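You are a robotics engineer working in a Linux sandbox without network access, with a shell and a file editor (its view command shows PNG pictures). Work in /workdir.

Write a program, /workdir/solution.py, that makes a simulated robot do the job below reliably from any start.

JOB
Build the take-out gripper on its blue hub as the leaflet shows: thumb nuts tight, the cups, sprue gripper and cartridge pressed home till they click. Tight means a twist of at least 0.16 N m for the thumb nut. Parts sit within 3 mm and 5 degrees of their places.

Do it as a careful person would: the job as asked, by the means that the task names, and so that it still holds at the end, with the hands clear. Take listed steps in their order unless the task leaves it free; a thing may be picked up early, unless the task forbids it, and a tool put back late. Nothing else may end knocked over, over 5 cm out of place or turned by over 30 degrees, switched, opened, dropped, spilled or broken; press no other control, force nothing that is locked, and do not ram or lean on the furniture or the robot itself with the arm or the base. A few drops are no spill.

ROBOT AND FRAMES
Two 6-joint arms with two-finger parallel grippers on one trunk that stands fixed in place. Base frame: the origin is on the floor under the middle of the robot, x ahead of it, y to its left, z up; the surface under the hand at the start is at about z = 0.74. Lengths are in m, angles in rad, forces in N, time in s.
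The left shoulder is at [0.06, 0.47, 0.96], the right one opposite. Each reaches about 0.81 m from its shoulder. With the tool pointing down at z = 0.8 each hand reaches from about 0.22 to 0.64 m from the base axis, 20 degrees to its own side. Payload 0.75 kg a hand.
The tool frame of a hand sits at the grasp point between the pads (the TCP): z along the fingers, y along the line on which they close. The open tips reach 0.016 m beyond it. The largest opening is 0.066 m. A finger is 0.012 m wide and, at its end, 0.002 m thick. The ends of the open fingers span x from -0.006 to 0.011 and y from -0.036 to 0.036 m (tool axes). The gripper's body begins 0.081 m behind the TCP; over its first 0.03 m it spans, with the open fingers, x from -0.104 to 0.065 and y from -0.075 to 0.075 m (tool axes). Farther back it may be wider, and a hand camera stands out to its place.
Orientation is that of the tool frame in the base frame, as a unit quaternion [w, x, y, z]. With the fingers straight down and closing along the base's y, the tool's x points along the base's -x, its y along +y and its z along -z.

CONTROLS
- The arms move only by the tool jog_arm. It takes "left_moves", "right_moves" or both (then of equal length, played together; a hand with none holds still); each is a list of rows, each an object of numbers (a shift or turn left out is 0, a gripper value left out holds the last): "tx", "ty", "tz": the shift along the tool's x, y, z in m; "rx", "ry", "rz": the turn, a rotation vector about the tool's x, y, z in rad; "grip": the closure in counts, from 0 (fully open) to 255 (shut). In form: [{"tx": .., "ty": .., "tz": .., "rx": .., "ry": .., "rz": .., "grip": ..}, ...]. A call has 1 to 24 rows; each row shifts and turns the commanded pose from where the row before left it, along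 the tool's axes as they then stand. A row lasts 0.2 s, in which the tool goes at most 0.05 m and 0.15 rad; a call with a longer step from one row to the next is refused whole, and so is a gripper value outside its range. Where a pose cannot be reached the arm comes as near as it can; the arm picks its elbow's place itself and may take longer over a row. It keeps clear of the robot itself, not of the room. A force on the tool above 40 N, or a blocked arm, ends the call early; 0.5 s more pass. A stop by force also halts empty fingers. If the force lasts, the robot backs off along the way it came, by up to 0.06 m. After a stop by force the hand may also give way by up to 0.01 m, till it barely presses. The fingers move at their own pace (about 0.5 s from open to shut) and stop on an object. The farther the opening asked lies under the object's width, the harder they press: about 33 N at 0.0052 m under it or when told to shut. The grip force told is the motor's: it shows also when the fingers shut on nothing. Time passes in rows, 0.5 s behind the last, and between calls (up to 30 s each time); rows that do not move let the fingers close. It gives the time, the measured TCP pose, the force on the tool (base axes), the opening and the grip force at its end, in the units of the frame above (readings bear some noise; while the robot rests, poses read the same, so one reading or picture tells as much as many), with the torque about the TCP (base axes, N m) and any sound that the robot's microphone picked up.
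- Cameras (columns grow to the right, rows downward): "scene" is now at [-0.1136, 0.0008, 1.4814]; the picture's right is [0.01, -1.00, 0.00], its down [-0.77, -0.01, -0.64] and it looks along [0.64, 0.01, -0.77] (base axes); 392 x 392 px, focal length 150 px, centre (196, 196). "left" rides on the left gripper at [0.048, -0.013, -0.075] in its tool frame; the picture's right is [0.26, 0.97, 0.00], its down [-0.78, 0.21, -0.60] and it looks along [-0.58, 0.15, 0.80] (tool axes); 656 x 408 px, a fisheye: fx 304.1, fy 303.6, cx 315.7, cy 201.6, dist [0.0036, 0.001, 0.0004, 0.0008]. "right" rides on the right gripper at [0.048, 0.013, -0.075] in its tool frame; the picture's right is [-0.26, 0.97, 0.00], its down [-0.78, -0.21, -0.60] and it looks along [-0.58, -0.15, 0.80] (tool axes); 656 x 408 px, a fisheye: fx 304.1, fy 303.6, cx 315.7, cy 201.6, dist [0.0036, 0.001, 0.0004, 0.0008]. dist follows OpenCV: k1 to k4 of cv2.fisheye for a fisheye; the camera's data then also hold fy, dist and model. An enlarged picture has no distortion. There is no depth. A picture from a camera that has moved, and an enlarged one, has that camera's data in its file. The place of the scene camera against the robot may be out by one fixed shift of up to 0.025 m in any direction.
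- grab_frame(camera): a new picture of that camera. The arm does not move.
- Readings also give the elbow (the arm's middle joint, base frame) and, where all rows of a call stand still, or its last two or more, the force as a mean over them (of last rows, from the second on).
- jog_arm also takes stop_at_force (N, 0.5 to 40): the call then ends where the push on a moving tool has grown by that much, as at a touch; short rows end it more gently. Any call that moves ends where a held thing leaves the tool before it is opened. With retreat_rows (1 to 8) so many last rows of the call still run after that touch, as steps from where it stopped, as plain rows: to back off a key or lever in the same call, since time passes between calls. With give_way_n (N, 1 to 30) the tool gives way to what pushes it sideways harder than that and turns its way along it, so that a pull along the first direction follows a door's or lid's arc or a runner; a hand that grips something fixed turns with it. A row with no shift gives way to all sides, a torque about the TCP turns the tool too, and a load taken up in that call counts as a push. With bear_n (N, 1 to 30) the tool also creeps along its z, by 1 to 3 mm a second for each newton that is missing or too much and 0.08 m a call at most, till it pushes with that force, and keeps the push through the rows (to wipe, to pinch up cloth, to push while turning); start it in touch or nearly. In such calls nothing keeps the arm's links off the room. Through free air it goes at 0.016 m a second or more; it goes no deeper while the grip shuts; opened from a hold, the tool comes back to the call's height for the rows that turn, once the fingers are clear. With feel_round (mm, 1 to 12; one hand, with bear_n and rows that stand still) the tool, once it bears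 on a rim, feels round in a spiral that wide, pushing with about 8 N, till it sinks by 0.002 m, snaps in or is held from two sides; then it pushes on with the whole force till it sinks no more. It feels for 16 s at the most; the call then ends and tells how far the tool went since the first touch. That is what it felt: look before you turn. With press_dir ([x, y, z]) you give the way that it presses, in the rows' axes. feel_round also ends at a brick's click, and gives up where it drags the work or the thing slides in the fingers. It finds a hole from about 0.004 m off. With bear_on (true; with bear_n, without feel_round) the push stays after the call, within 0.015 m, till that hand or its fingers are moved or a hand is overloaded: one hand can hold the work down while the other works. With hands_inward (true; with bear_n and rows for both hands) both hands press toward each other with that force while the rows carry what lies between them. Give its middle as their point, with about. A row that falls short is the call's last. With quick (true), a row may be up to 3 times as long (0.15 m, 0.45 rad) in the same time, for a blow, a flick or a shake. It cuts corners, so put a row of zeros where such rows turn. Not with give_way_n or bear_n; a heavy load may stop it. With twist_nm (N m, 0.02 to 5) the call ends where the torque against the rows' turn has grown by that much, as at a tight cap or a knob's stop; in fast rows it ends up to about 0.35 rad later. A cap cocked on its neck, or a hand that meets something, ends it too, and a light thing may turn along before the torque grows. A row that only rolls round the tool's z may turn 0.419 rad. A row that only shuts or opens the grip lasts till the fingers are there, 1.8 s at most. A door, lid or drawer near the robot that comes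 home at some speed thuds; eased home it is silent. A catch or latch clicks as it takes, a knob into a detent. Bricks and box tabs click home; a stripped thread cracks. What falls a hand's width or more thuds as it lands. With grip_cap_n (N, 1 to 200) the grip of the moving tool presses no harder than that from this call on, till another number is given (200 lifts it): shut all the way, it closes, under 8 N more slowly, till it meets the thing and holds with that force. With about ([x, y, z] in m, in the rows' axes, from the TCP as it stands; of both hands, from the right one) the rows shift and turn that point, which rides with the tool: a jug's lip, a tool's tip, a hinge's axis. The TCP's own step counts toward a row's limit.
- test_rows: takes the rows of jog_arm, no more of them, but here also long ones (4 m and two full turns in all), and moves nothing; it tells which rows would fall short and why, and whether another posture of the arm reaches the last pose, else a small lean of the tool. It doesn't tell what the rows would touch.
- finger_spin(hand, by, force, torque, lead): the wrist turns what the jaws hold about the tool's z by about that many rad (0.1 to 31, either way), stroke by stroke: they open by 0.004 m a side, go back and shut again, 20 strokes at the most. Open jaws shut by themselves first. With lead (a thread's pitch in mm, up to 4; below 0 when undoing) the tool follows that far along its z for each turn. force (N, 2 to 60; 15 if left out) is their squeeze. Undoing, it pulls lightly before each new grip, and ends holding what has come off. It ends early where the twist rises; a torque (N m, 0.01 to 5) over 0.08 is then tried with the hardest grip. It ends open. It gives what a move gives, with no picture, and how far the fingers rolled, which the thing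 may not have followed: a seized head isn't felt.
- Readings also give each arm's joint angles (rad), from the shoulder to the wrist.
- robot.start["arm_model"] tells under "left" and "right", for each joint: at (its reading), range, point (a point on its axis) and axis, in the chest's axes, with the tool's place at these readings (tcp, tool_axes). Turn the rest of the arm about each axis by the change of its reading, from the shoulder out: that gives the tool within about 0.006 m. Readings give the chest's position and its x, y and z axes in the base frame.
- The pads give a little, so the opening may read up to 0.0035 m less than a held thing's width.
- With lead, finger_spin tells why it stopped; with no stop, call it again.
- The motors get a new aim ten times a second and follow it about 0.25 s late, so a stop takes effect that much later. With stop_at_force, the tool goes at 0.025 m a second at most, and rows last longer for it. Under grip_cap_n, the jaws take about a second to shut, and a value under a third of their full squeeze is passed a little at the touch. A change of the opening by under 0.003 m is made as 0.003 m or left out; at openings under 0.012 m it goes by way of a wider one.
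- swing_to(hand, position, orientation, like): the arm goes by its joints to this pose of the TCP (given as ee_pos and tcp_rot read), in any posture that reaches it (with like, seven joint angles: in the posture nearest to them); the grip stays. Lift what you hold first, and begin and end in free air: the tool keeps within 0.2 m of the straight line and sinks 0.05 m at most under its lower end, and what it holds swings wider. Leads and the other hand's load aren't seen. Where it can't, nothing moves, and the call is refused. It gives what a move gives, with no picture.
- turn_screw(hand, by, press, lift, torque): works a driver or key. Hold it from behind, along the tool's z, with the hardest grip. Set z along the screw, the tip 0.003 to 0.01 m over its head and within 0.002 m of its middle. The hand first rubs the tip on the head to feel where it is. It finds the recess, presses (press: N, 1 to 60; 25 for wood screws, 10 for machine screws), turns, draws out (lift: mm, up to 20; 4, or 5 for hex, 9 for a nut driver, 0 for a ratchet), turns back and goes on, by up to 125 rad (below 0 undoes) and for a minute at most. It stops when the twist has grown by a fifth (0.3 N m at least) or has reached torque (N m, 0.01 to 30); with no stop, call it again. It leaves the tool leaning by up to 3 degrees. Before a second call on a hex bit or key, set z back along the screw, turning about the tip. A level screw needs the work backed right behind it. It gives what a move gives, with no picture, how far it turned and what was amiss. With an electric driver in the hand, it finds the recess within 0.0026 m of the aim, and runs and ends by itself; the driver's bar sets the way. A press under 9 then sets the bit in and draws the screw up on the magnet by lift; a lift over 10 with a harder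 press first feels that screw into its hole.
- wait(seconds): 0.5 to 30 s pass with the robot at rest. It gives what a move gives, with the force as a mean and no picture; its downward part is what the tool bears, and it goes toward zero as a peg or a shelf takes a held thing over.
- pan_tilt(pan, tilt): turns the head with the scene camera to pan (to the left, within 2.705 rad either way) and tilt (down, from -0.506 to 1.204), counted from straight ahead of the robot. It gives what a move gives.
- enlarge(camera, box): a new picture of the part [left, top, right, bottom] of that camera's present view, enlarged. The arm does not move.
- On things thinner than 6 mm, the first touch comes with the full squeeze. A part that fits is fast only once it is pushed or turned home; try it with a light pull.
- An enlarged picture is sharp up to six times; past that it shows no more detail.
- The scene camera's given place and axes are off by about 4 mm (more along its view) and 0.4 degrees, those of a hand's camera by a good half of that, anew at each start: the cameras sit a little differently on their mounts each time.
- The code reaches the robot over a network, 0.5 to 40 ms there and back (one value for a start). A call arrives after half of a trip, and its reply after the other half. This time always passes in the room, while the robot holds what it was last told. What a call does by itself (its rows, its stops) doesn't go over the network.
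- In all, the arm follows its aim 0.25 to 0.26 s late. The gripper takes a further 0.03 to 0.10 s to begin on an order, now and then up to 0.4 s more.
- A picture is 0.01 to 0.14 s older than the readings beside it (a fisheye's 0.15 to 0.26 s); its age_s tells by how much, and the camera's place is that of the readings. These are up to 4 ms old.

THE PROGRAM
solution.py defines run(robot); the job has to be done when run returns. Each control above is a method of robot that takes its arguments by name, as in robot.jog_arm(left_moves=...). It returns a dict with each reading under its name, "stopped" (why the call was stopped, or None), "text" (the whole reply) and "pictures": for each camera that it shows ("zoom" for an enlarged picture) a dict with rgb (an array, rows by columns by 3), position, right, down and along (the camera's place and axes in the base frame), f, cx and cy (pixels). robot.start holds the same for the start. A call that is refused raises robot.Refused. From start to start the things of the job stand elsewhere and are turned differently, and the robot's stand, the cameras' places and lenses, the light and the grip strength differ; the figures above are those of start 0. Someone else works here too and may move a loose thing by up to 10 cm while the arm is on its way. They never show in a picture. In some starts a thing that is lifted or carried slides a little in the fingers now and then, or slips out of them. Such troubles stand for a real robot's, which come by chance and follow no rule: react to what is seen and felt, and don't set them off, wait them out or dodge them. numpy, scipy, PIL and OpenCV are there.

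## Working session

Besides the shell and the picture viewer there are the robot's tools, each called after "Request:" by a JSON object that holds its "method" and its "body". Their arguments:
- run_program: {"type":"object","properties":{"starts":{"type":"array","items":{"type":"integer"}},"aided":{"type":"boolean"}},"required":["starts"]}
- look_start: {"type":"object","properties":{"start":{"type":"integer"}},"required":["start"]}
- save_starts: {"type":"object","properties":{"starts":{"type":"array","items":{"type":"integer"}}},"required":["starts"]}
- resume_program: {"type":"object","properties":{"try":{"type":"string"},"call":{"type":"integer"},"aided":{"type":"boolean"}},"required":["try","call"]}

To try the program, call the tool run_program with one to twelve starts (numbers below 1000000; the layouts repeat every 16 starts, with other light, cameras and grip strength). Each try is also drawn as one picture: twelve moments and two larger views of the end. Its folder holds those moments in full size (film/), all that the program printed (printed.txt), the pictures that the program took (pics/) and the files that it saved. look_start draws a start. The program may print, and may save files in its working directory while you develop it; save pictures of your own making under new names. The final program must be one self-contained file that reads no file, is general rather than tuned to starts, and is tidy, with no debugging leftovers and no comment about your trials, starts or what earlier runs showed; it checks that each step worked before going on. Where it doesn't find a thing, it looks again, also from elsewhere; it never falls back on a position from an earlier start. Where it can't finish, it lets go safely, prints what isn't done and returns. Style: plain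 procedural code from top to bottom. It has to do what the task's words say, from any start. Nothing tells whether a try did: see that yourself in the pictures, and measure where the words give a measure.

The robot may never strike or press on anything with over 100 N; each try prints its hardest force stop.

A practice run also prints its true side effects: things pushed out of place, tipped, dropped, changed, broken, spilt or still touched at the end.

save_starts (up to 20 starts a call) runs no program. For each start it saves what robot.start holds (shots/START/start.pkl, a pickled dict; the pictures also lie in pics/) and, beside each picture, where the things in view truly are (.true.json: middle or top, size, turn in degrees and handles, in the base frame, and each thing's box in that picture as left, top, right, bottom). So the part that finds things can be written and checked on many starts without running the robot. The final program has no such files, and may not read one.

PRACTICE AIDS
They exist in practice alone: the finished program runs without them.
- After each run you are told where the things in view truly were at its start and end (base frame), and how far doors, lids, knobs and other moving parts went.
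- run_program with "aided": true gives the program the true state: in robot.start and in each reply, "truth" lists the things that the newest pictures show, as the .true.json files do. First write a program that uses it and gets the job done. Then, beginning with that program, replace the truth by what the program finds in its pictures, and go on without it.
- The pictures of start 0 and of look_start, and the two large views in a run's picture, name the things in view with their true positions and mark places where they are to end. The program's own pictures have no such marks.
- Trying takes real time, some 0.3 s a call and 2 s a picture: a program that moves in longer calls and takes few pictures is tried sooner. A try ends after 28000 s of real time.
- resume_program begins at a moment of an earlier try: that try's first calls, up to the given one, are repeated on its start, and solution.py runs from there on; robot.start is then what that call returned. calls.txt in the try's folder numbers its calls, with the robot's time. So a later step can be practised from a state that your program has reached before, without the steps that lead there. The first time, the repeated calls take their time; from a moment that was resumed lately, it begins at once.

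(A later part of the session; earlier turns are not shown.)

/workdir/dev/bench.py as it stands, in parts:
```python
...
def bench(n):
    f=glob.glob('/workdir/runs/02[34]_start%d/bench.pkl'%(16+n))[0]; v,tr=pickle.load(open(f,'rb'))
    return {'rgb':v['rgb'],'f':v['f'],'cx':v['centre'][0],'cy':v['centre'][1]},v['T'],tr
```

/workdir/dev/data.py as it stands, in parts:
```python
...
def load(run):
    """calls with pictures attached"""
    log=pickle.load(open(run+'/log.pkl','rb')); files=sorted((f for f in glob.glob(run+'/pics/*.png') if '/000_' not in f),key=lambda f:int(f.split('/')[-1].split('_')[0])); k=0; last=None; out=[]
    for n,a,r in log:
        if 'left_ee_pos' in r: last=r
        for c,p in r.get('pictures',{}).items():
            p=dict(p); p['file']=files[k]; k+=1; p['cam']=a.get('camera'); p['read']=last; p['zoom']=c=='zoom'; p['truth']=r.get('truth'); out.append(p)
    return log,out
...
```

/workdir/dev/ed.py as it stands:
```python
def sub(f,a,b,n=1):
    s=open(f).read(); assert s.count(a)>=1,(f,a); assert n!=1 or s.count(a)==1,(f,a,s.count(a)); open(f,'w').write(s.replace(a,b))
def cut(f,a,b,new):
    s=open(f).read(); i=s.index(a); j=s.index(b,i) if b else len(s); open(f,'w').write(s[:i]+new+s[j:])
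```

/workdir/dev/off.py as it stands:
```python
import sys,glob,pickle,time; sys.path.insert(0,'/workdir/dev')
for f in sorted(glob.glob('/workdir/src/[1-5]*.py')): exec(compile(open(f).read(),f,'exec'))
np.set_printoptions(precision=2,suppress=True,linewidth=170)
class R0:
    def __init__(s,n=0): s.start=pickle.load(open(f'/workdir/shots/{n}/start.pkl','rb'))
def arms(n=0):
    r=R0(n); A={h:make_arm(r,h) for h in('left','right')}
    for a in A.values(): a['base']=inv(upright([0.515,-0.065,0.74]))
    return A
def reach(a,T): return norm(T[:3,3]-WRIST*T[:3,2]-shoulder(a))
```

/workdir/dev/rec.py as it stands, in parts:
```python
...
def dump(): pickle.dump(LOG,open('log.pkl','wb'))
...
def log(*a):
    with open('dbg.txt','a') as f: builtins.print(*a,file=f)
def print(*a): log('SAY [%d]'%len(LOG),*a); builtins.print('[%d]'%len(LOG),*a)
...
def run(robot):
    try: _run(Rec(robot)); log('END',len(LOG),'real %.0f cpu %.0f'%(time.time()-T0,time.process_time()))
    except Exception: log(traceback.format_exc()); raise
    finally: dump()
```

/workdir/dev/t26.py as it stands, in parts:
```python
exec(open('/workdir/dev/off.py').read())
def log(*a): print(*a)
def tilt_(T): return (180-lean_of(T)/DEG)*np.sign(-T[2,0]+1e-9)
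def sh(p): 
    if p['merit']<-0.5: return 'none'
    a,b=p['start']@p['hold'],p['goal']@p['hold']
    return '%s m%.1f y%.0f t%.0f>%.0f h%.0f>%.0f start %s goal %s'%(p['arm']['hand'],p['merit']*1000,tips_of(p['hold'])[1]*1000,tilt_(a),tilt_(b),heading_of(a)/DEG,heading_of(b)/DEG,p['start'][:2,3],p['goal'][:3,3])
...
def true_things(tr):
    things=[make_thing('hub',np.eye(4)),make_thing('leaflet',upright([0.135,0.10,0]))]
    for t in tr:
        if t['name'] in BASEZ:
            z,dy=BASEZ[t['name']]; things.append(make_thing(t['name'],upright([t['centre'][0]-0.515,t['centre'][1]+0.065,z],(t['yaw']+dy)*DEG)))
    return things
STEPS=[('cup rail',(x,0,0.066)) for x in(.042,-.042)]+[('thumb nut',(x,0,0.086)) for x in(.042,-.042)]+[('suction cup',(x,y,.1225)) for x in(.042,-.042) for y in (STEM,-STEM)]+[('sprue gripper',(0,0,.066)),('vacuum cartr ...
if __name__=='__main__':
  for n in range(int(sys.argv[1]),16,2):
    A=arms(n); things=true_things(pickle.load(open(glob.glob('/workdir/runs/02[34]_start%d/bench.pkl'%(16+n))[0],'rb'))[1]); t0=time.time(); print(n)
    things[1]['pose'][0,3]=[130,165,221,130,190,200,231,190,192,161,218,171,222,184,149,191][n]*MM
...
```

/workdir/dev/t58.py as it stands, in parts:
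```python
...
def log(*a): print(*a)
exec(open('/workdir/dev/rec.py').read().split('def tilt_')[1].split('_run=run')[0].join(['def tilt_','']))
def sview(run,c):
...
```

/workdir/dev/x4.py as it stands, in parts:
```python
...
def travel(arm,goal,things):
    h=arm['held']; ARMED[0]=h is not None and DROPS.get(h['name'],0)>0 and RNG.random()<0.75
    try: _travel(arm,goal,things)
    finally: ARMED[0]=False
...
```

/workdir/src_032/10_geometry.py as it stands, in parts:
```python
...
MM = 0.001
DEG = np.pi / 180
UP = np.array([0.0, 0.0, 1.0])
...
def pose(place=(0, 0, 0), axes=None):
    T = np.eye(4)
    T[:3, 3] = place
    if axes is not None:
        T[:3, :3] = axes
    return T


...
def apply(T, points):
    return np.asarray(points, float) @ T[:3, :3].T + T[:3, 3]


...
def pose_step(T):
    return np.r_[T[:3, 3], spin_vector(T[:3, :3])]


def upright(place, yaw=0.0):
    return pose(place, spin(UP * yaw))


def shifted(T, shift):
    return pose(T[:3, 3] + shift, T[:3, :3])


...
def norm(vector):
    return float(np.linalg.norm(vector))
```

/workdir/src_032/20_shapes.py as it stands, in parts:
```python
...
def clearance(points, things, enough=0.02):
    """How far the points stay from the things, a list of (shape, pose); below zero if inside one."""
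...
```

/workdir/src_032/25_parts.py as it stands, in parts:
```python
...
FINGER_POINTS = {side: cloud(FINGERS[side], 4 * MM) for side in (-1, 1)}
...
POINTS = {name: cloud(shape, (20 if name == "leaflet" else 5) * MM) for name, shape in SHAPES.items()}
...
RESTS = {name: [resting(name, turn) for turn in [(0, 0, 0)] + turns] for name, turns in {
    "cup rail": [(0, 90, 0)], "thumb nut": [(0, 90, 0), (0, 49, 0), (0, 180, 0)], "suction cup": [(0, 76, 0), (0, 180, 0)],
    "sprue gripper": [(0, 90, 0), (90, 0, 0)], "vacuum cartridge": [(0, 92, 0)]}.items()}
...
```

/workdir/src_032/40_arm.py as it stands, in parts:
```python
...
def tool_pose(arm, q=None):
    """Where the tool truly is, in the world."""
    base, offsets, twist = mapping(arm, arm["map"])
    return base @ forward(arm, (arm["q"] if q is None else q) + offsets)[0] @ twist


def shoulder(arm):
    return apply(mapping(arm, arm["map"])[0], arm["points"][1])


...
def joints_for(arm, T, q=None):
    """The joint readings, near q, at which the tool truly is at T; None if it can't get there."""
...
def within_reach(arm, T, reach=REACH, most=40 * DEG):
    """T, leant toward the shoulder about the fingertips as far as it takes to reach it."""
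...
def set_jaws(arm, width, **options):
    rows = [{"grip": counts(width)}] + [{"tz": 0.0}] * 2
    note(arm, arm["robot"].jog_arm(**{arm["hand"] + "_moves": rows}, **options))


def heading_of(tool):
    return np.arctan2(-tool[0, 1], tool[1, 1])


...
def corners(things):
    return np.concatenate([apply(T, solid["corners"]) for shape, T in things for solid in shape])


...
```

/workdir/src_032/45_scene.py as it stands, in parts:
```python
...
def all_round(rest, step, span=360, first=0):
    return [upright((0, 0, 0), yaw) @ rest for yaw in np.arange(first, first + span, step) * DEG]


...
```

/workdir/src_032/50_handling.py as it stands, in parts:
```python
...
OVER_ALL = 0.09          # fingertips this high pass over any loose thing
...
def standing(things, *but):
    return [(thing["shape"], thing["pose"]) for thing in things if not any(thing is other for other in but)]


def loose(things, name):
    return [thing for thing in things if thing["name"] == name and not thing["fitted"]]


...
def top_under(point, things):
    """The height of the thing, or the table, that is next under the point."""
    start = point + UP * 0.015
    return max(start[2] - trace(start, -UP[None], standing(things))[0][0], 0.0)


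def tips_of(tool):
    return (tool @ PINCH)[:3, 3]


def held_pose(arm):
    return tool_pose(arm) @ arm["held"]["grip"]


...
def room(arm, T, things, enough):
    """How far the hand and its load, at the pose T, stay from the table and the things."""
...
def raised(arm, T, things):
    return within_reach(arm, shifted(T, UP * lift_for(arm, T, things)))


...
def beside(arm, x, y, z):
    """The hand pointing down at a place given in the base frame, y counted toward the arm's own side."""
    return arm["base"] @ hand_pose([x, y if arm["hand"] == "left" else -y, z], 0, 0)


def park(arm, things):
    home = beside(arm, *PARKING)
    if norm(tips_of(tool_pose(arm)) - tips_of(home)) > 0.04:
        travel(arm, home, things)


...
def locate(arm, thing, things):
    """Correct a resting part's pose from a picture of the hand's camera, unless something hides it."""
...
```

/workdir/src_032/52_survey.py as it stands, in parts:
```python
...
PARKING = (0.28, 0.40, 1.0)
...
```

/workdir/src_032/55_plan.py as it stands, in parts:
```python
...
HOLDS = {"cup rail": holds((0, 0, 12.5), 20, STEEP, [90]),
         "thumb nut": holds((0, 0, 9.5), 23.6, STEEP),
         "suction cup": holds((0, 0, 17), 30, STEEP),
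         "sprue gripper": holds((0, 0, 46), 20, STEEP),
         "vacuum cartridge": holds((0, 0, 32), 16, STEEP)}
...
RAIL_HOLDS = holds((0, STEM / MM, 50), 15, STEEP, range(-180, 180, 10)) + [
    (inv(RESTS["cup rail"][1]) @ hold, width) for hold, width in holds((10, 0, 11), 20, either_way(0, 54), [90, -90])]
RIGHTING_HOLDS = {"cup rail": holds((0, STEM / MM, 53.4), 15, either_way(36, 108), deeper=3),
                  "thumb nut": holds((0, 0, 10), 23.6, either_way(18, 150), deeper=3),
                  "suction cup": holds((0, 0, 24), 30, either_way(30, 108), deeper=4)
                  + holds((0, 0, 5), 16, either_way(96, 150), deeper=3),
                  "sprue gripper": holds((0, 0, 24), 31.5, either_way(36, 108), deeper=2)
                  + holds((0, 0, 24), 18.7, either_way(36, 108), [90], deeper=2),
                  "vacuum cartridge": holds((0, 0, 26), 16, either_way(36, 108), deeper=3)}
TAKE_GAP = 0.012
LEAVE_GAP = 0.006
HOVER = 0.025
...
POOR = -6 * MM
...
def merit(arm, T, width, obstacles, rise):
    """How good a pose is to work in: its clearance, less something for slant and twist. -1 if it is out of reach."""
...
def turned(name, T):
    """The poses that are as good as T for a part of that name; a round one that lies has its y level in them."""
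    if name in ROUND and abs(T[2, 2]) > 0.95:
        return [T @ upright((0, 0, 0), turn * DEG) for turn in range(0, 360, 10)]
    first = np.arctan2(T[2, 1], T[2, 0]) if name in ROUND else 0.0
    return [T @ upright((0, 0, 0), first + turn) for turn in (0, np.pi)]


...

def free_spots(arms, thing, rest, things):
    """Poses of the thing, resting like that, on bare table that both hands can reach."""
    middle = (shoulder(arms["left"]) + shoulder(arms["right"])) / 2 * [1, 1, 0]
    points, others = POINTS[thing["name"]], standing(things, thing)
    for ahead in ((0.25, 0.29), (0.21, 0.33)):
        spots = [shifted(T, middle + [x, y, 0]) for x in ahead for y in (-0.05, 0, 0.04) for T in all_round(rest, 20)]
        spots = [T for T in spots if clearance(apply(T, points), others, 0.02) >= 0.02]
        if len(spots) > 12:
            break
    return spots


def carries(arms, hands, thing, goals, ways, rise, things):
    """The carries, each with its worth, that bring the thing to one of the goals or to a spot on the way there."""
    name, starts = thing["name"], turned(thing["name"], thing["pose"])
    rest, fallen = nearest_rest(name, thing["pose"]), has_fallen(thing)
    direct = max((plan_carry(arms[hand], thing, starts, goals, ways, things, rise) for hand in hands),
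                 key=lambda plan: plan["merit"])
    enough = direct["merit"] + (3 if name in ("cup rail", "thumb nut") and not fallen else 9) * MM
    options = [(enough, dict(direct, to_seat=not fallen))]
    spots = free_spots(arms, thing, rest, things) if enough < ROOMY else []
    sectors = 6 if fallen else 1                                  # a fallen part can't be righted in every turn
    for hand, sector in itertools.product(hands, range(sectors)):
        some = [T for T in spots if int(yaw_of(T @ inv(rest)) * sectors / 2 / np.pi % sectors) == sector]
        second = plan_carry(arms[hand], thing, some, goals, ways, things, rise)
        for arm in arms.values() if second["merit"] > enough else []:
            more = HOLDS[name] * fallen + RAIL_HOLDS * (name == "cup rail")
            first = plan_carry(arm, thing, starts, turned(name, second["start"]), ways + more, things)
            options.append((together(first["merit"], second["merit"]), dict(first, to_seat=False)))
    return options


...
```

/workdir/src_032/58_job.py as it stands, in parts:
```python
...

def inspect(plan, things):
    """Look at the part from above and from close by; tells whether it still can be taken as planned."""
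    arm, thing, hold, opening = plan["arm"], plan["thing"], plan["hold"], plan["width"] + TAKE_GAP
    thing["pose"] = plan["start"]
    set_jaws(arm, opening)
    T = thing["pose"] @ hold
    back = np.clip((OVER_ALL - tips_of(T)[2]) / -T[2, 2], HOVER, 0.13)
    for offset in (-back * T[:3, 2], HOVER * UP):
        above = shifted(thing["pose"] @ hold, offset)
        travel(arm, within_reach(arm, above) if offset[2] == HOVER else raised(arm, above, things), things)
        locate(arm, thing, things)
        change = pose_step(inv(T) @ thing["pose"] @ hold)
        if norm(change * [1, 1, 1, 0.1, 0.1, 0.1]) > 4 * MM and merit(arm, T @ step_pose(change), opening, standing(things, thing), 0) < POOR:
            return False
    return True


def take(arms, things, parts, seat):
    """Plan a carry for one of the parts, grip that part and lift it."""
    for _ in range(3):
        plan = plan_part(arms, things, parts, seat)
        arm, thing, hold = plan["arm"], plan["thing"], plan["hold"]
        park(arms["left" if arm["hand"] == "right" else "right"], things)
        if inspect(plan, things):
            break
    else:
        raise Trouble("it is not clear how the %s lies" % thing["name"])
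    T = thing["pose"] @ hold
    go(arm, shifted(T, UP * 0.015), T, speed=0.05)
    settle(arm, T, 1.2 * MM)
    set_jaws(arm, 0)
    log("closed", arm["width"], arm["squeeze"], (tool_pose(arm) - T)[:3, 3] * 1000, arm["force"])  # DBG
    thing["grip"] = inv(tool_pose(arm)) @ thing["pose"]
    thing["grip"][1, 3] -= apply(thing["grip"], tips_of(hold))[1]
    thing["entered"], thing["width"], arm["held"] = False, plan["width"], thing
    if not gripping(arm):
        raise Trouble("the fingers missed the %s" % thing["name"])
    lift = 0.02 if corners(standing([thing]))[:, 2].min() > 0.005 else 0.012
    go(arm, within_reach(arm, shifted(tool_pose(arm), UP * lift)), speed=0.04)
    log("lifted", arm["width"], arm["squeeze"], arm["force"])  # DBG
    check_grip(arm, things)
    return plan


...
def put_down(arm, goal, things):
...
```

```bash
cd /workdir && cat > /tmp/e.py <<'E'
import sys; sys.path.insert(0,'/workdir/dev')
from ed import *
f='src/55_plan.py'
sub(f,'''            more = HOLDS[name] * fallen + RAIL_HOLDS * (name == "cup rail")
''','''            more = (HOLDS[name] if fallen else []) + (RAIL_HOLDS if name == "cup rail" else [])
''')
f='src/58_job.py'
cut(f,'def inspect(','def take(','''def inspect(plan, things):
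    """Look at the part from above and from close by; tells whether it still can be taken as planned."""
    arm, thing, hold, opening = plan["arm"], plan["thing"], plan["hold"], plan["width"] + TAKE_GAP
    thing["pose"] = plan["start"]
    set_jaws(arm, opening)
    planned = thing["pose"] @ hold
    back = np.clip((OVER_ALL - tips_of(planned)[2]) / -planned[2, 2], HOVER, 0.13)
    above = raised(arm, planned @ pose([0, 0, -back]), things)
    for _ in range(2):
        travel(arm, above, things)
        locate(arm, thing, things)
        T = thing["pose"] @ hold
        moved = np.linalg.norm(apply(T, FINGER_POINTS[1]) - apply(planned, FINGER_POINTS[1]), axis=1).max()
        if moved > 4 * MM and merit(arm, T, opening, standing(things, thing), 0) < POOR:
            return False
        above = within_reach(arm, shifted(T, UP * HOVER))
    return True


''')
sub('dev/rec.py','''    except Exception: log(traceback.format_exc()); raise''','''    except Exception as e: log(traceback.format_exc()); builtins.print('CRASH',repr(e))''')
E
python3 /tmp/e.py; (python3 dev/t26.py 0 > /tmp/p0.txt 2>&1 &  python3 dev/t26.py 1 > /tmp/p1.txt 2>&1; wait); grep -c plan /tmp/p0.txt /tmp/p1.txt; grep -v "^plan" /tmp/p0.txt /tmp/p1.txt | cut -c1-60 | tr '\n' ' '; grep "^plan" /tmp/p0.txt /tmp/p1.txt | sed 's/.*\] //' | awk '{print $2}' | tr -d m | sort -n | head -5
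```

```text
/tmp/p0.txt:106
/tmp/p1.txt:104
/tmp/p0.txt:0 /tmp/p0.txt:40.69430613517761 /tmp/p0.txt:2 /tmp/p0.txt:34.07969570159912 /tmp/p0.txt:4 /tmp/p0.txt:48.726722717285156 /tmp/p0.txt:6 /tmp/p0.txt:38.54849290847778 /tmp/p0.txt:8 /tmp/p0.txt:42.30928182601929 /tmp/p0.txt:10 /tmp/p0.txt:45.198479413986206 /tmp/p0.txt:12 /tmp/p0.txt:34.11154747009277 /tmp/p0.txt:14 /tmp/p0.txt:34.96938467025757 /tmp/p1.txt:1 /tmp/p1.txt:33.214377880096436 /tmp/p1.txt:3 /tmp/p1.txt:29.380018711090088 /tmp/p1.txt:5 /tmp/p1.txt:40.9079532623291 /tmp/p1.txt:7 /tmp/p1.txt:41.81145358085632 /tmp/p1.txt:9 /tmp/p1.txt:34.23512816429138 /tmp/p1.txt:11 /tmp/p1.txt:31.50428605079651 /tmp/p1.txt:13 /tmp/p1.txt:29.32576847076416 /tmp/p1.txt:15 /tmp/p1.txt:22.024654865264893 [
[
[
[
[
```

```bash
cd /workdir && cat > dev/t59.py <<'E'
# kinematic mock: random fallen parts, run take/put_down till a plan goes to the seat
src=open('/workdir/dev/t26.py').read().split("if __name__")[0]; exec(src)
V=len(sys.argv)>3
def log(*a):
    if V: print(*a)
def mmdeg(T): return np.round(pose_step(T)*[1000,1000,1000,57.3,57.3,57.3],2)
W={}
def watch(arm):
    r=room(arm,tool_pose(arm),[t for t in W['things'] if t is not W['part']],0.01)
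    if arm['held'] is not None and corners([(arm['held']['shape'],held_pose(arm))])[:,2].min()<corners([(W['part']['shape'],W['part']['pose'])])[:,2].min()+0.011 or arm['held'] is not None and corners([(arm['held']['shape'],held_pose(arm))])[:,2].min()<0.006: return
    W['min']=min(W['min'],r)
def swing(arm,q,push=0.0): arm['q']=q; return None
def lag(arm,q,way,force=0): return 0*q
def send(arm,aims,rests=1,**o):
    for q in aims:
        W['jump']=max(W['jump'],np.abs(q-arm['q']).max()); W['q4']=min(W['q4'],q[4]); arm['q']=q; watch(arm)
def set_jaws(arm,w,**o): arm['width'],arm['squeeze']=(w,0) if w>0 else (W['w']-0.001,33)
def locate(*a): pass
def measure_grip(*a): pass
_pp=plan_part
def plan_part(*a):
    p=_pp(*a); W['w']=p['width']; return p
rng=np.random.default_rng(int(sys.argv[1]))
for trial in range(int(sys.argv[2])):
    n=rng.integers(16); A=arms(n); things=true_things(pickle.load(open(glob.glob('/workdir/runs/02[34]_start%d/bench.pkl'%(16+n))[0],'rb'))[1])
    things[1]['pose'][0,3]=[130,165,221,130,190,200,231,190,192,161,218,171,222,184,149,191][n]*MM
    k=rng.choice([0,1,0,1,2,3,2,4,7,8,9]); 
    for name,seat in STEPS[:k]: t=loose(things,name)[0]; t.update(pose=pose(seat),fitted=True,entered=True)
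    name,seat=STEPS[k]; part=loose(things,name)[rng.integers(len(loose(things,name)))]; home=part['pose'][:3,3]*[1,1,0]
    ri=rng.integers(1,len(RESTS[name]))
    while True:
        a,b=(home,np.array([-.18,.07,0])) if rng.random()<0.5 and k<4 else ((np.array([-.18,.07,0]) if k<4 else home),np.array(seat)*[1,1,0])
        T=shifted(upright((0,0,0),rng.uniform(0,6.28))@RESTS[name][ri],a+rng.random()*(b-a)+np.r_[rng.normal(size=2)*0.03,0])
        T=shifted(T,UP*top_under(T[:3,3]*[1,1,0],things[:1]))
        if clearance(apply(T,POINTS[name]),standing(things,part))>-0.0005: break
    part['pose']=T; W.update(things=things,part=part,min=1,jump=0,q4=9); out=[]; t0=time.time()
    for a in A.values(): a['q']=joints_for(a,beside(a,*PARKING),a['q'])
    try:
        for j in range(6):
            p=take(A,things,[part],pose(seat)); out.append('%s%.0f'%(p['arm']['hand'][0],p['merit']*1000))
            if p['to_seat']: break
            put_down(p['arm'],p['goal'],things)
            for a in A.values(): park(a,things)
        else: out.append('LOOP')
    except Trouble as e: out.append('TROUBLE '+str(e))
    print(trial,'L%d k%d %s r%d'%(n,k,name,ri),np.round(T[:3,3]*1000),' '.join(out),'| min %.1f jump %.2f q4 %.2f %.0fs'%(W['min']*1000,W['jump'],W['q4'],time.time()-t0),flush=True)
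E
(timeout 550 python3 dev/t59.py 1 30 > /tmp/m1.txt 2>&1 & timeout 550 python3 dev/t59.py 2 30 > /tmp/m2.txt 2>&1; wait); cat /tmp/m1.txt /tmp/m2.txt | cut -c1-170
```

```text
0 L7 k3 thumb nut r3 [-21.  72.  14.] l-2 r-1 l7 l2 r8 | min -2.8 jump 0.16 q4 0.59 65s
1 L15 k0 cup rail r1 [-170.  142.   10.] l2 r2 | min 2.8 jump 0.12 q4 0.57 3s
2 L1 k9 vacuum cartridge r1 [-156. -228.    9.] r2 r2 | min 1.2 jump 0.10 q4 0.59 6s
3 L5 k0 cup rail r1 [-151.   49.   10.] r2 l8 r2 | min 3.0 jump 0.11 q4 0.41 6s
4 L10 k4 suction cup r2 [ 52. -58.  36.] TROUBLE there is no way to take a suction cup | min 1000.0 jump 0.00 q4 9.00 19s
5 L12 k2 thumb nut r2 [-174.   37.    5.] r5 r5 | min 5.2 jump 0.12 q4 0.60 9s
6 L3 k2 thumb nut r3 [42. 39. 24.] TROUBLE there is no way to take a thumb nut | min 1000.0 jump 0.00 q4 9.00 27s
7 L0 k1 cup rail r1 [ 98. 182.  10.] l3 r6 | min 2.1 jump 0.14 q4 1.09 5s
8 L14 k9 vacuum cartridge r1 [ -44. -207.    9.] r1 l2 r2 | min -0.8 jump 0.14 q4 0.66 28s
9 L13 k8 sprue gripper r2 [ -75. -106.   16.] r3 r4 | min 8.0 jump 0.19 q4 1.00 6s
10 L8 k2 thumb nut r1 [-123.  120.   12.] l7 l2 r5 | min 4.7 jump 0.15 q4 0.62 32s
11 L14 k0 cup rail r1 [-185.    9.   10.] r2 r2 | min 2.8 jump 0.16 q4 0.68 3s
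12 L12 k1 cup rail r1 [ 62. 147.  10.] TROUBLE there is no way to take a cup rail | min 1000.0 jump 0.00 q4 9.00 5s
13 L7 k4 suction cup r2 [ 30. -51.  36.] TROUBLE there is no way to take a suction cup | min 1000.0 jump 0.00 q4 9.00 18s
14 L9 k1 cup rail r1 [-202.  108.   10.] r3 r6 | min 2.8 jump 0.10 q4 0.95 4s
15 L14 k0 cup rail r1 [-59. 213.  10.] r3 l8 r2 | min 2.8 jump 0.10 q4 0.61 5s
16 L1 k8 sprue gripper r2 [-59. -56.  25.] TROUBLE there is no way to take a sprue gripper | min 1000.0 jump 0.00 q4 9.00 13s
17 L6 k1 cup rail r1 [-128.   49.   10.] r3 r6 | min 2.9 jump 0.15 q4 1.07 4s
18 L6 k0 cup rail r1 [ 5. 57. 20.] l4 r2 | min 8.3 jump 0.10 q4 0.67 5s
19 L7 k8 sprue gripper r1 [ -57. -153.    9.] r8 l3 r4 | min 3.0 jump 0.18 q4 0.94 25s
20 L0 k0 cup rail r1 [-25.  54.  20.] r7 r3 r2 | min -4.3 jump 0.16 q4 0.61 24s
21 L7 k2 thumb nut r2 [-83.  98.   5.] l5 r5 | min 4.9 jump 0.15 q4 0.65 7s
22 L8 k2 thumb nut r3 [-136.   49.   14.] r-1 l2 r5 | min -2.8 jump 0.17 q4 0.51 29s
23 L8 k0 cup rail r1 [-154.   60.   10.] l8 l3 r2 | min 2.9 jump 0.16 q4 0.74 24s
24 L15 k4 suction cup r1 [  42. -133.    9.] r5 l4 r5 | min 3.5 jump 0.15 q4 0.62 31s
25 L15 k3 thumb nut r2 [-111.   30.    5.] r1 r8 | min 0.2 jump 0.16 q4 1.03 8s
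26 L4 k2 thumb nut r1 [-119.   51.   12.] l5 l2 r5 | min 4.7 jump 0.11 q4 0.62 32s
27 L8 k9 vacuum cartridge r1 [ -84. -228.    9.] r2 l2 r2 | min 0.5 jump 0.14 q4 0.66 29s
28 L15 k1 cup rail r1 [-197.   27.   10.] l0 r6 | min 2.5 jump 0.11 q4 0.95 2s
29 L6 k4 suction cup r2 [  60. -109.   26.] r5 l2 r6 l4 r5 | min 3.3 jump 0.17 q4 0.60 53s
0 L13 k0 cup rail r1 [-83.  97.  10.] l3 r2 | min 2.8 jump 0.14 q4 0.53 3s
1 L4 k7 suction cup r1 [  15. -134.    9.] r5 r3 r8 | min 3.6 jump 0.18 q4 0.97 33s
2 L6 k2 thumb nut r1 [-167.   53.   12.] l3 r5 | min 4.6 jump 0.11 q4 0.65 6s
3 L14 k9 vacuum cartridge r1 [-121. -162.    9.] r-1 l2 r2 | min -3.7 jump 0.14 q4 0.65 27s
4 L7 k8 sprue gripper r2 [-72. -69.  16.] r3 r4 | min 7.6 jump 0.10 q4 1.00 5s
5 L10 k3 thumb nut r3 [-141.   58.   14.] r-1 l2 r8 | min -2.8 jump 0.17 q4 0.51 29s
6 L1 k4 suction cup r1 [ 80. -68.   9.] r-3 l4 r5 | min -1.3 jump 0.15 q4 0.62 33s
7 L9 k3 thumb nut r1 [-77. 168.  12.] l3 r8 | min 4.6 jump 0.12 q4 1.01 6s
8 L14 k1 cup rail r1 [-131.  118.   10.] l8 l3 r6 | min 3.0 jump 0.11 q4 0.99 11s
9 L0 k1 cup rail r1 [  3. 144.  10.] l3 r6 | min 2.9 jump 0.17 q4 0.94 5s
10 L7 k0 cup rail r1 [-197.   95.   10.] r2 r2 | min 2.8 jump 0.15 q4 0.58 5s
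11 L1 k4 suction cup r2 [ 44. -46.  36.] r1 l2 r6 l4 r5 | min -2.8 jump 0.17 q4 0.60 56s
12 L9 k7 suction cup r2 [-41. -82.  26.] r5 l2 r6 l4 r8 | min 1.8 jump 0.17 q4 0.60 52s
13 L13 k2 thumb nut r2 [-179.  111.    5.] r5 r5 | min 4.9 jump 0.17 q4 0.60 7s
14 L1 k0 cup rail r1 [ 8. 54. 20.] l4 l3 r2 | min -6.1 jump 0.14 q4 0.45 25s
15 L6 k4 suction cup r1 [ 56. -64.   9.] TROUBLE there is no way to take a suction cup | min 1000.0 jump 0.00 q4 9.00 23s
16 L6 k4 suction cup r2 [35. 29. 36.] TROUBLE there is no way to take a suction cup | min 1000.0 jump 0.00 q4 9.00 19s
17 L9 k2 thumb nut r1 [-136.   33.   12.] l5 l2 r5 | min 4.7 jump 0.11 q4 0.62 31s
18 L1 k3 thumb nut r2 [-130.   86.    5.] r2 r8 | min 2.8 jump 0.15 q4 0.95 7s
19 L14 k8 sprue gripper r2 [-54. -83.  16.] r3 r4 | min 9.2 jump 0.12 q4 0.75 5s
20 L10 k0 cup rail r1 [-181.  120.   10.] l3 r2 | min 2.8 jump 0.14 q4 0.53 5s
21 L11 k3 thumb nut r2 [-111.  186.    5.] l5 r8 | min 5.2 jump 0.12 q4 0.56 8s
22 L14 k1 cup rail r1 [-49.  27.  20.] l3 r6 | min -4.6 jump 0.10 q4 0.43 3s
23 L1 k0 cup rail r1 [-175.   95.   10.] l3 r2 | min 2.8 jump 0.14 q4 0.53 5s
24 L14 k7 suction cup r2 [  68. -103.   26.] r4 l2 r6 l4 r8 | min 3.3 jump 0.17 q4 0.48 56s
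25 L13 k4 suction cup r2 [  75. -145.   26.] r5 l2 r6 l4 r5 | min 3.3 jump 0.17 q4 0.60 54s
26 L0 k1 cup rail r1 [-161.   63.   10.] l3 r6 | min 2.9 jump 0.11 q4 0.74 5s
27 L2 k1 cup rail r1 [ 98. 153.  10.] TROUBLE there is no way to take a cup rail | min 1000.0 jump 0.00 q4 9.00 4s
```

```bash
cd /workdir && cat > /tmp/e.py <<'E'
import sys; sys.path.insert(0,'/workdir/dev')
from ed import *
f='dev/t59.py'
sub(f,"    for a in A.values(): a['q']=joints_for","    if os.environ.get('ONLY') and str(trial) not in os.environ['ONLY'].split(','): continue\n    pickle.dump((n,things,things.index(part) if 0 else [t is part for t in things].index(True)),open('/tmp/case_%s_%d.pkl'%(sys.argv[1],trial),'wb'))\n    for a in A.values(): a['q']=joints_for")
sub(f,"V=len(sys.argv)>3","import os; V=len(sys.argv)>3")
E
python3 /tmp/e.py; ONLY=12,6,16,4 python3 dev/t59.py 1 17 >/dev/null & ONLY=27,15 python3 dev/t59.py 2 28 > /dev/null; wait
cat > dev/t60.py <<'E'
src=open('/workdir/dev/t26.py').read().split("if __name__")[0]; exec(src)
for c in sys.argv[1:]:
    n,things,i=pickle.load(open('/tmp/case_%s.pkl'%c,'rb')); A=arms(n); part=things[i]; name=part['name']; T=part['pose']
    print(c,name,T[:3,3]*1000,'axis',T[:3,2],[(t['name'][:5],np.round(t['pose'][:2,3]*1000).tolist()) for t in things if t is not part and norm((t['pose']-T)[:2,3])<0.13])
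    for h,a in A.items():
        for label,W in (('right',RIGHTING_HOLDS[name]),('holds',HOLDS[name]),('rail',RAIL_HOLDS if name=='cup rail' else [])):
            for obs,ol in ((standing(things,part),'with'),([],'without')):
                m=sorted([(merit(a,S@hold,w+TAKE_GAP,obs,HOVER),tilt_(S@hold),heading_of(S@hold)/DEG) for S in turned(name,T) for hold,w in W],reverse=True)[:2]
                if m and m[0][0]>-0.5: print('  ',h,label,ol,['%.1f t%.0f h%.0f'%(x*1000,y,z) for x,y,z in m])
E
python3 dev/t60.py 1_12 2_27 1_6 1_16 1_4 2_15
```

```text
1_12 cup rail [ 61.56 146.76   9.97] axis [0.77 0.64 0.  ] []
   left rail with ['6.5 t18 h-51', '6.0 t24 h-51']
   left rail without ['6.5 t18 h-51', '6.0 t24 h-51']
2_27 cup rail [ 98.23 153.31   9.97] axis [0.08 1.   0.  ] []
   left rail with ['5.2 t30 h-5', '4.6 t36 h-5']
   left rail without ['5.2 t30 h-5', '4.6 t36 h-5']
1_6 thumb nut [41.57 39.28 24.1 ] axis [ 0. -0. -1.] [('hub', [0.0, 0.0]), ('leafl', [130.0, 100.0]), ('cup r', [42.0, 0.0]), ('cup r', [-42.0, 0.0])]
   left right with ['-8.2 t48 h-70', '-8.8 t42 h-60']
   left right without ['3.3 t42 h-60', '3.2 t42 h-30']
   right right with ['-13.0 t30 h40', '-13.1 t30 h50']
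   right right without ['5.8 t30 h40', '5.7 t30 h50']
1_16 sprue gripper [-59.18 -55.95  25.24] axis [-0.71  0.71  0.  ] [('hub', [0.0, 0.0]), ('cup r', [42.0, 0.0]), ('cup r', [-42.0, 0.0]), ('thumb', [42.0, 0.0]), ('sucti', [42.0, -44.0]), ('thumb', [-42.0, 0.0]), ('sucti', [-42.0, 44.0]), ('sucti', [-42.0, -44.0]), ('peg b', [17.0, -150.0])]
   left right with ['-8.4 t36 h-45', '-8.6 t42 h-45']
   left right without ['4.9 t36 h-45', '2.5 t42 h-45']
   right right with ['-6.1 t-48 h135', '-6.3 t-42 h135']
   right right without ['7.2 t0 h-45', '7.2 t0 h135']
1_4 suction cup [ 51.63 -58.03  36.2 ] axis [ 0. -0. -1.] [('hub', [0.0, 0.0]), ('cup r', [42.0, 0.0]), ('cup r', [-42.0, 0.0]), ('thumb', [42.0, 0.0]), ('thumb', [-42.0, 0.0])]
   right right with ['-6.8 t30 h105', '-7.0 t60 h95']
   right right without ['5.1 t30 h5', '5.1 t30 h65']
2_15 suction cup [ 56.02 -64.06   8.86] axis [0.83 0.5  0.24] [('hub', [0.0, 0.0]), ('cup r', [42.0, 0.0]), ('cup r', [-42.0, 0.0]), ('thumb', [42.0, 0.0]), ('sucti', [32.0, -161.0]), ('thumb', [-42.0, 0.0]), ('peg b', [64.0, -193.0])]
   right right with ['-10.0 t20 h31', '-11.6 t26 h31']
   right right without ['6.6 t20 h31', '6.1 t26 h31']
```

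```bash
cd /workdir && cat > dev/t61.py <<'E'
src=open('/workdir/dev/t26.py').read().split("if __name__")[0]; exec(src)
_pc=plan_carry
def plan_carry(arm,thing,starts,goals,ways,things,rise=HOVER):
    p=_pc(arm,thing,starts,goals,ways,things,rise); print(arm['hand'],len(starts),len(goals),len(ways),sh(p)); return p
for c in sys.argv[1:]:
    n,things,i=pickle.load(open('/tmp/case_%s.pkl'%c,'rb')); A=arms(n); part=things[i]
    try: plan_part(A,things,[part],pose([-0.042,0,0.066]))
    except Trouble as e: print(e)
E
python3 dev/t61.py 1_12 | cut -c1-150
```

```text
right 2 32 26 none
left 2 32 26 none
right 0 32 26 none
right 2 32 26 none
right 7 32 26 right m2.9 y44 t-42>48 h140>-0 start [-0.21  0.01] goal [-0.21  0.1   0.  ]
left 2 2 769 none
right 2 2 769 none
right 8 32 26 none
right 1 32 26 none
right 0 32 26 none
left 0 32 26 none
left 2 32 26 none
left 7 32 26 none
left 8 32 26 left m2.6 y44 t-42>48 h-160>-120 start [-0.21  0.1 ] goal [-0.21  0.06  0.  ]
left 2 2 769 none
right 2 2 769 none
left 1 32 26 none
left 0 32 26 none
plan cup rail [] none
there is no way to take a cup rail
```

```bash
cd /workdir && cat > /tmp/e.py <<'E'
import sys; sys.path.insert(0,'/workdir/dev')
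from ed import *
f='src/55_plan.py'
cut(f,'def free_spots(','def carries(','''def free_spots(arms, thing, rest, things):
    """Poses of the thing, resting like that, on bare table; the first few free places for each of its turns."""
    middle = (shoulder(arms["left"]) + shoulder(arms["right"])) / 2 * [1, 1, 0]
    points, others, spots = POINTS[thing["name"]], standing(things, thing), []
    for turn in all_round(rest, 20):
        poses = (shifted(turn, middle + place) for place in SPOTS)
        spots += itertools.islice((T for T in poses if clearance(apply(T, points), others, 0.02) >= 0.02), 6)
    return spots


''')
sub(f,'TAKE_GAP = 0.012\n','''# Where a part may be set down, from midway between the shoulders; both hands reach the first twelve.
SPOTS = ([(x, y, 0) for x in (0.25, 0.29, 0.21, 0.33) for y in (-0.05, 0, 0.04)]
         + [(x, y, 0) for y in (0.09, 0.15, 0.21) for x in (0.22, 0.26, 0.30)])
TAKE_GAP = 0.012
''')
E
python3 /tmp/e.py; python3 dev/t61.py 1_12 2_27 | grep ^plan | cut -c1-200;  (python3 dev/t26.py 0 > /tmp/p0.txt 2>&1 &  python3 dev/t26.py 1 > /tmp/p1.txt 2>&1; wait); grep -c plan /tmp/p0.txt /tmp/p1.txt; grep -h "^plan" /tmp/p0.txt /tmp/p1.txt | grep -o " m-\?[0-9.]* " | tr -d m | sort -n | head -8 | tr '\n' ' '; grep -h "^plan" /tmp/p0.txt /tmp/p1.txt | grep " left " | sed 's/.*goal//' | sort | uniq -c
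```

```text
plan cup rail [(3.1, False), (3.9, False)] left m5.5 y0 t18>18 h-51>-110 start [0.06 0.15] goal [-0.24  0.21  0.01]
plan cup rail [(3.2, False), (3.3, False), (2.2, False), (3.7, False)] left m4.6 y0 t30>30 h-5>-110 start [0.1  0.15] goal [-0.19  0.28  0.01]
/tmp/p0.txt:106
/tmp/p1.txt:104
 1.3   1.8   1.8   1.8   1.8   1.8   1.8   1.8        1  [-0.16  0.1   0.  ]
      1  [-0.16  0.11  0.  ]
      1  [-0.16  0.16  0.  ]
      3  [-0.17  0.01  0.  ]
      3  [-0.17  0.02  0.  ]
     15  [-0.17  0.1   0.  ]
      8  [-0.17  0.11  0.  ]
      1  [-0.19  0.15  0.  ]
      1  [-0.21  0.1   0.  ]
      2  [-0.21  0.11  0.  ]
      1  [-0.23  0.22  0.  ]
      1  [-0.24  0.1   0.  ]
      1  [-0.24  0.11  0.  ]
      3  [-0.24  0.15  0.  ]
      1  [-0.24  0.22  0.  ]
      3  [-0.25  0.06  0.  ]
      1  [-0.25  0.07  0.  ]
      1  [-0.25  0.1   0.  ]
      2  [-0.25  0.11  0.  ]
```

```bash
cd /workdir && sed -i 's/for x in (0.25, 0.29, 0.21, 0.33) for y/for x in (0.25, 0.29, 0.33, 0.21) for y/' src/55_plan.py && ONLY=1,3,7 python3 dev/t59.py 1 8 && dev/mk.sh dev/x4.py && rm -rf src_032 && cp -r src src_033
```

```text
1 L15 k0 cup rail r1 [-170.  142.   10.] l2 r3 | min 3.0 jump 0.11 q4 0.47 6s
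3 L5 k0 cup rail r1 [-151.   49.   10.] r2 r2 | min 3.0 jump 0.10 q4 0.41 5s
7 L0 k1 cup rail r1 [ 98. 182.  10.] l3 r6 | min 2.1 jump 0.14 q4 1.09 5s
```

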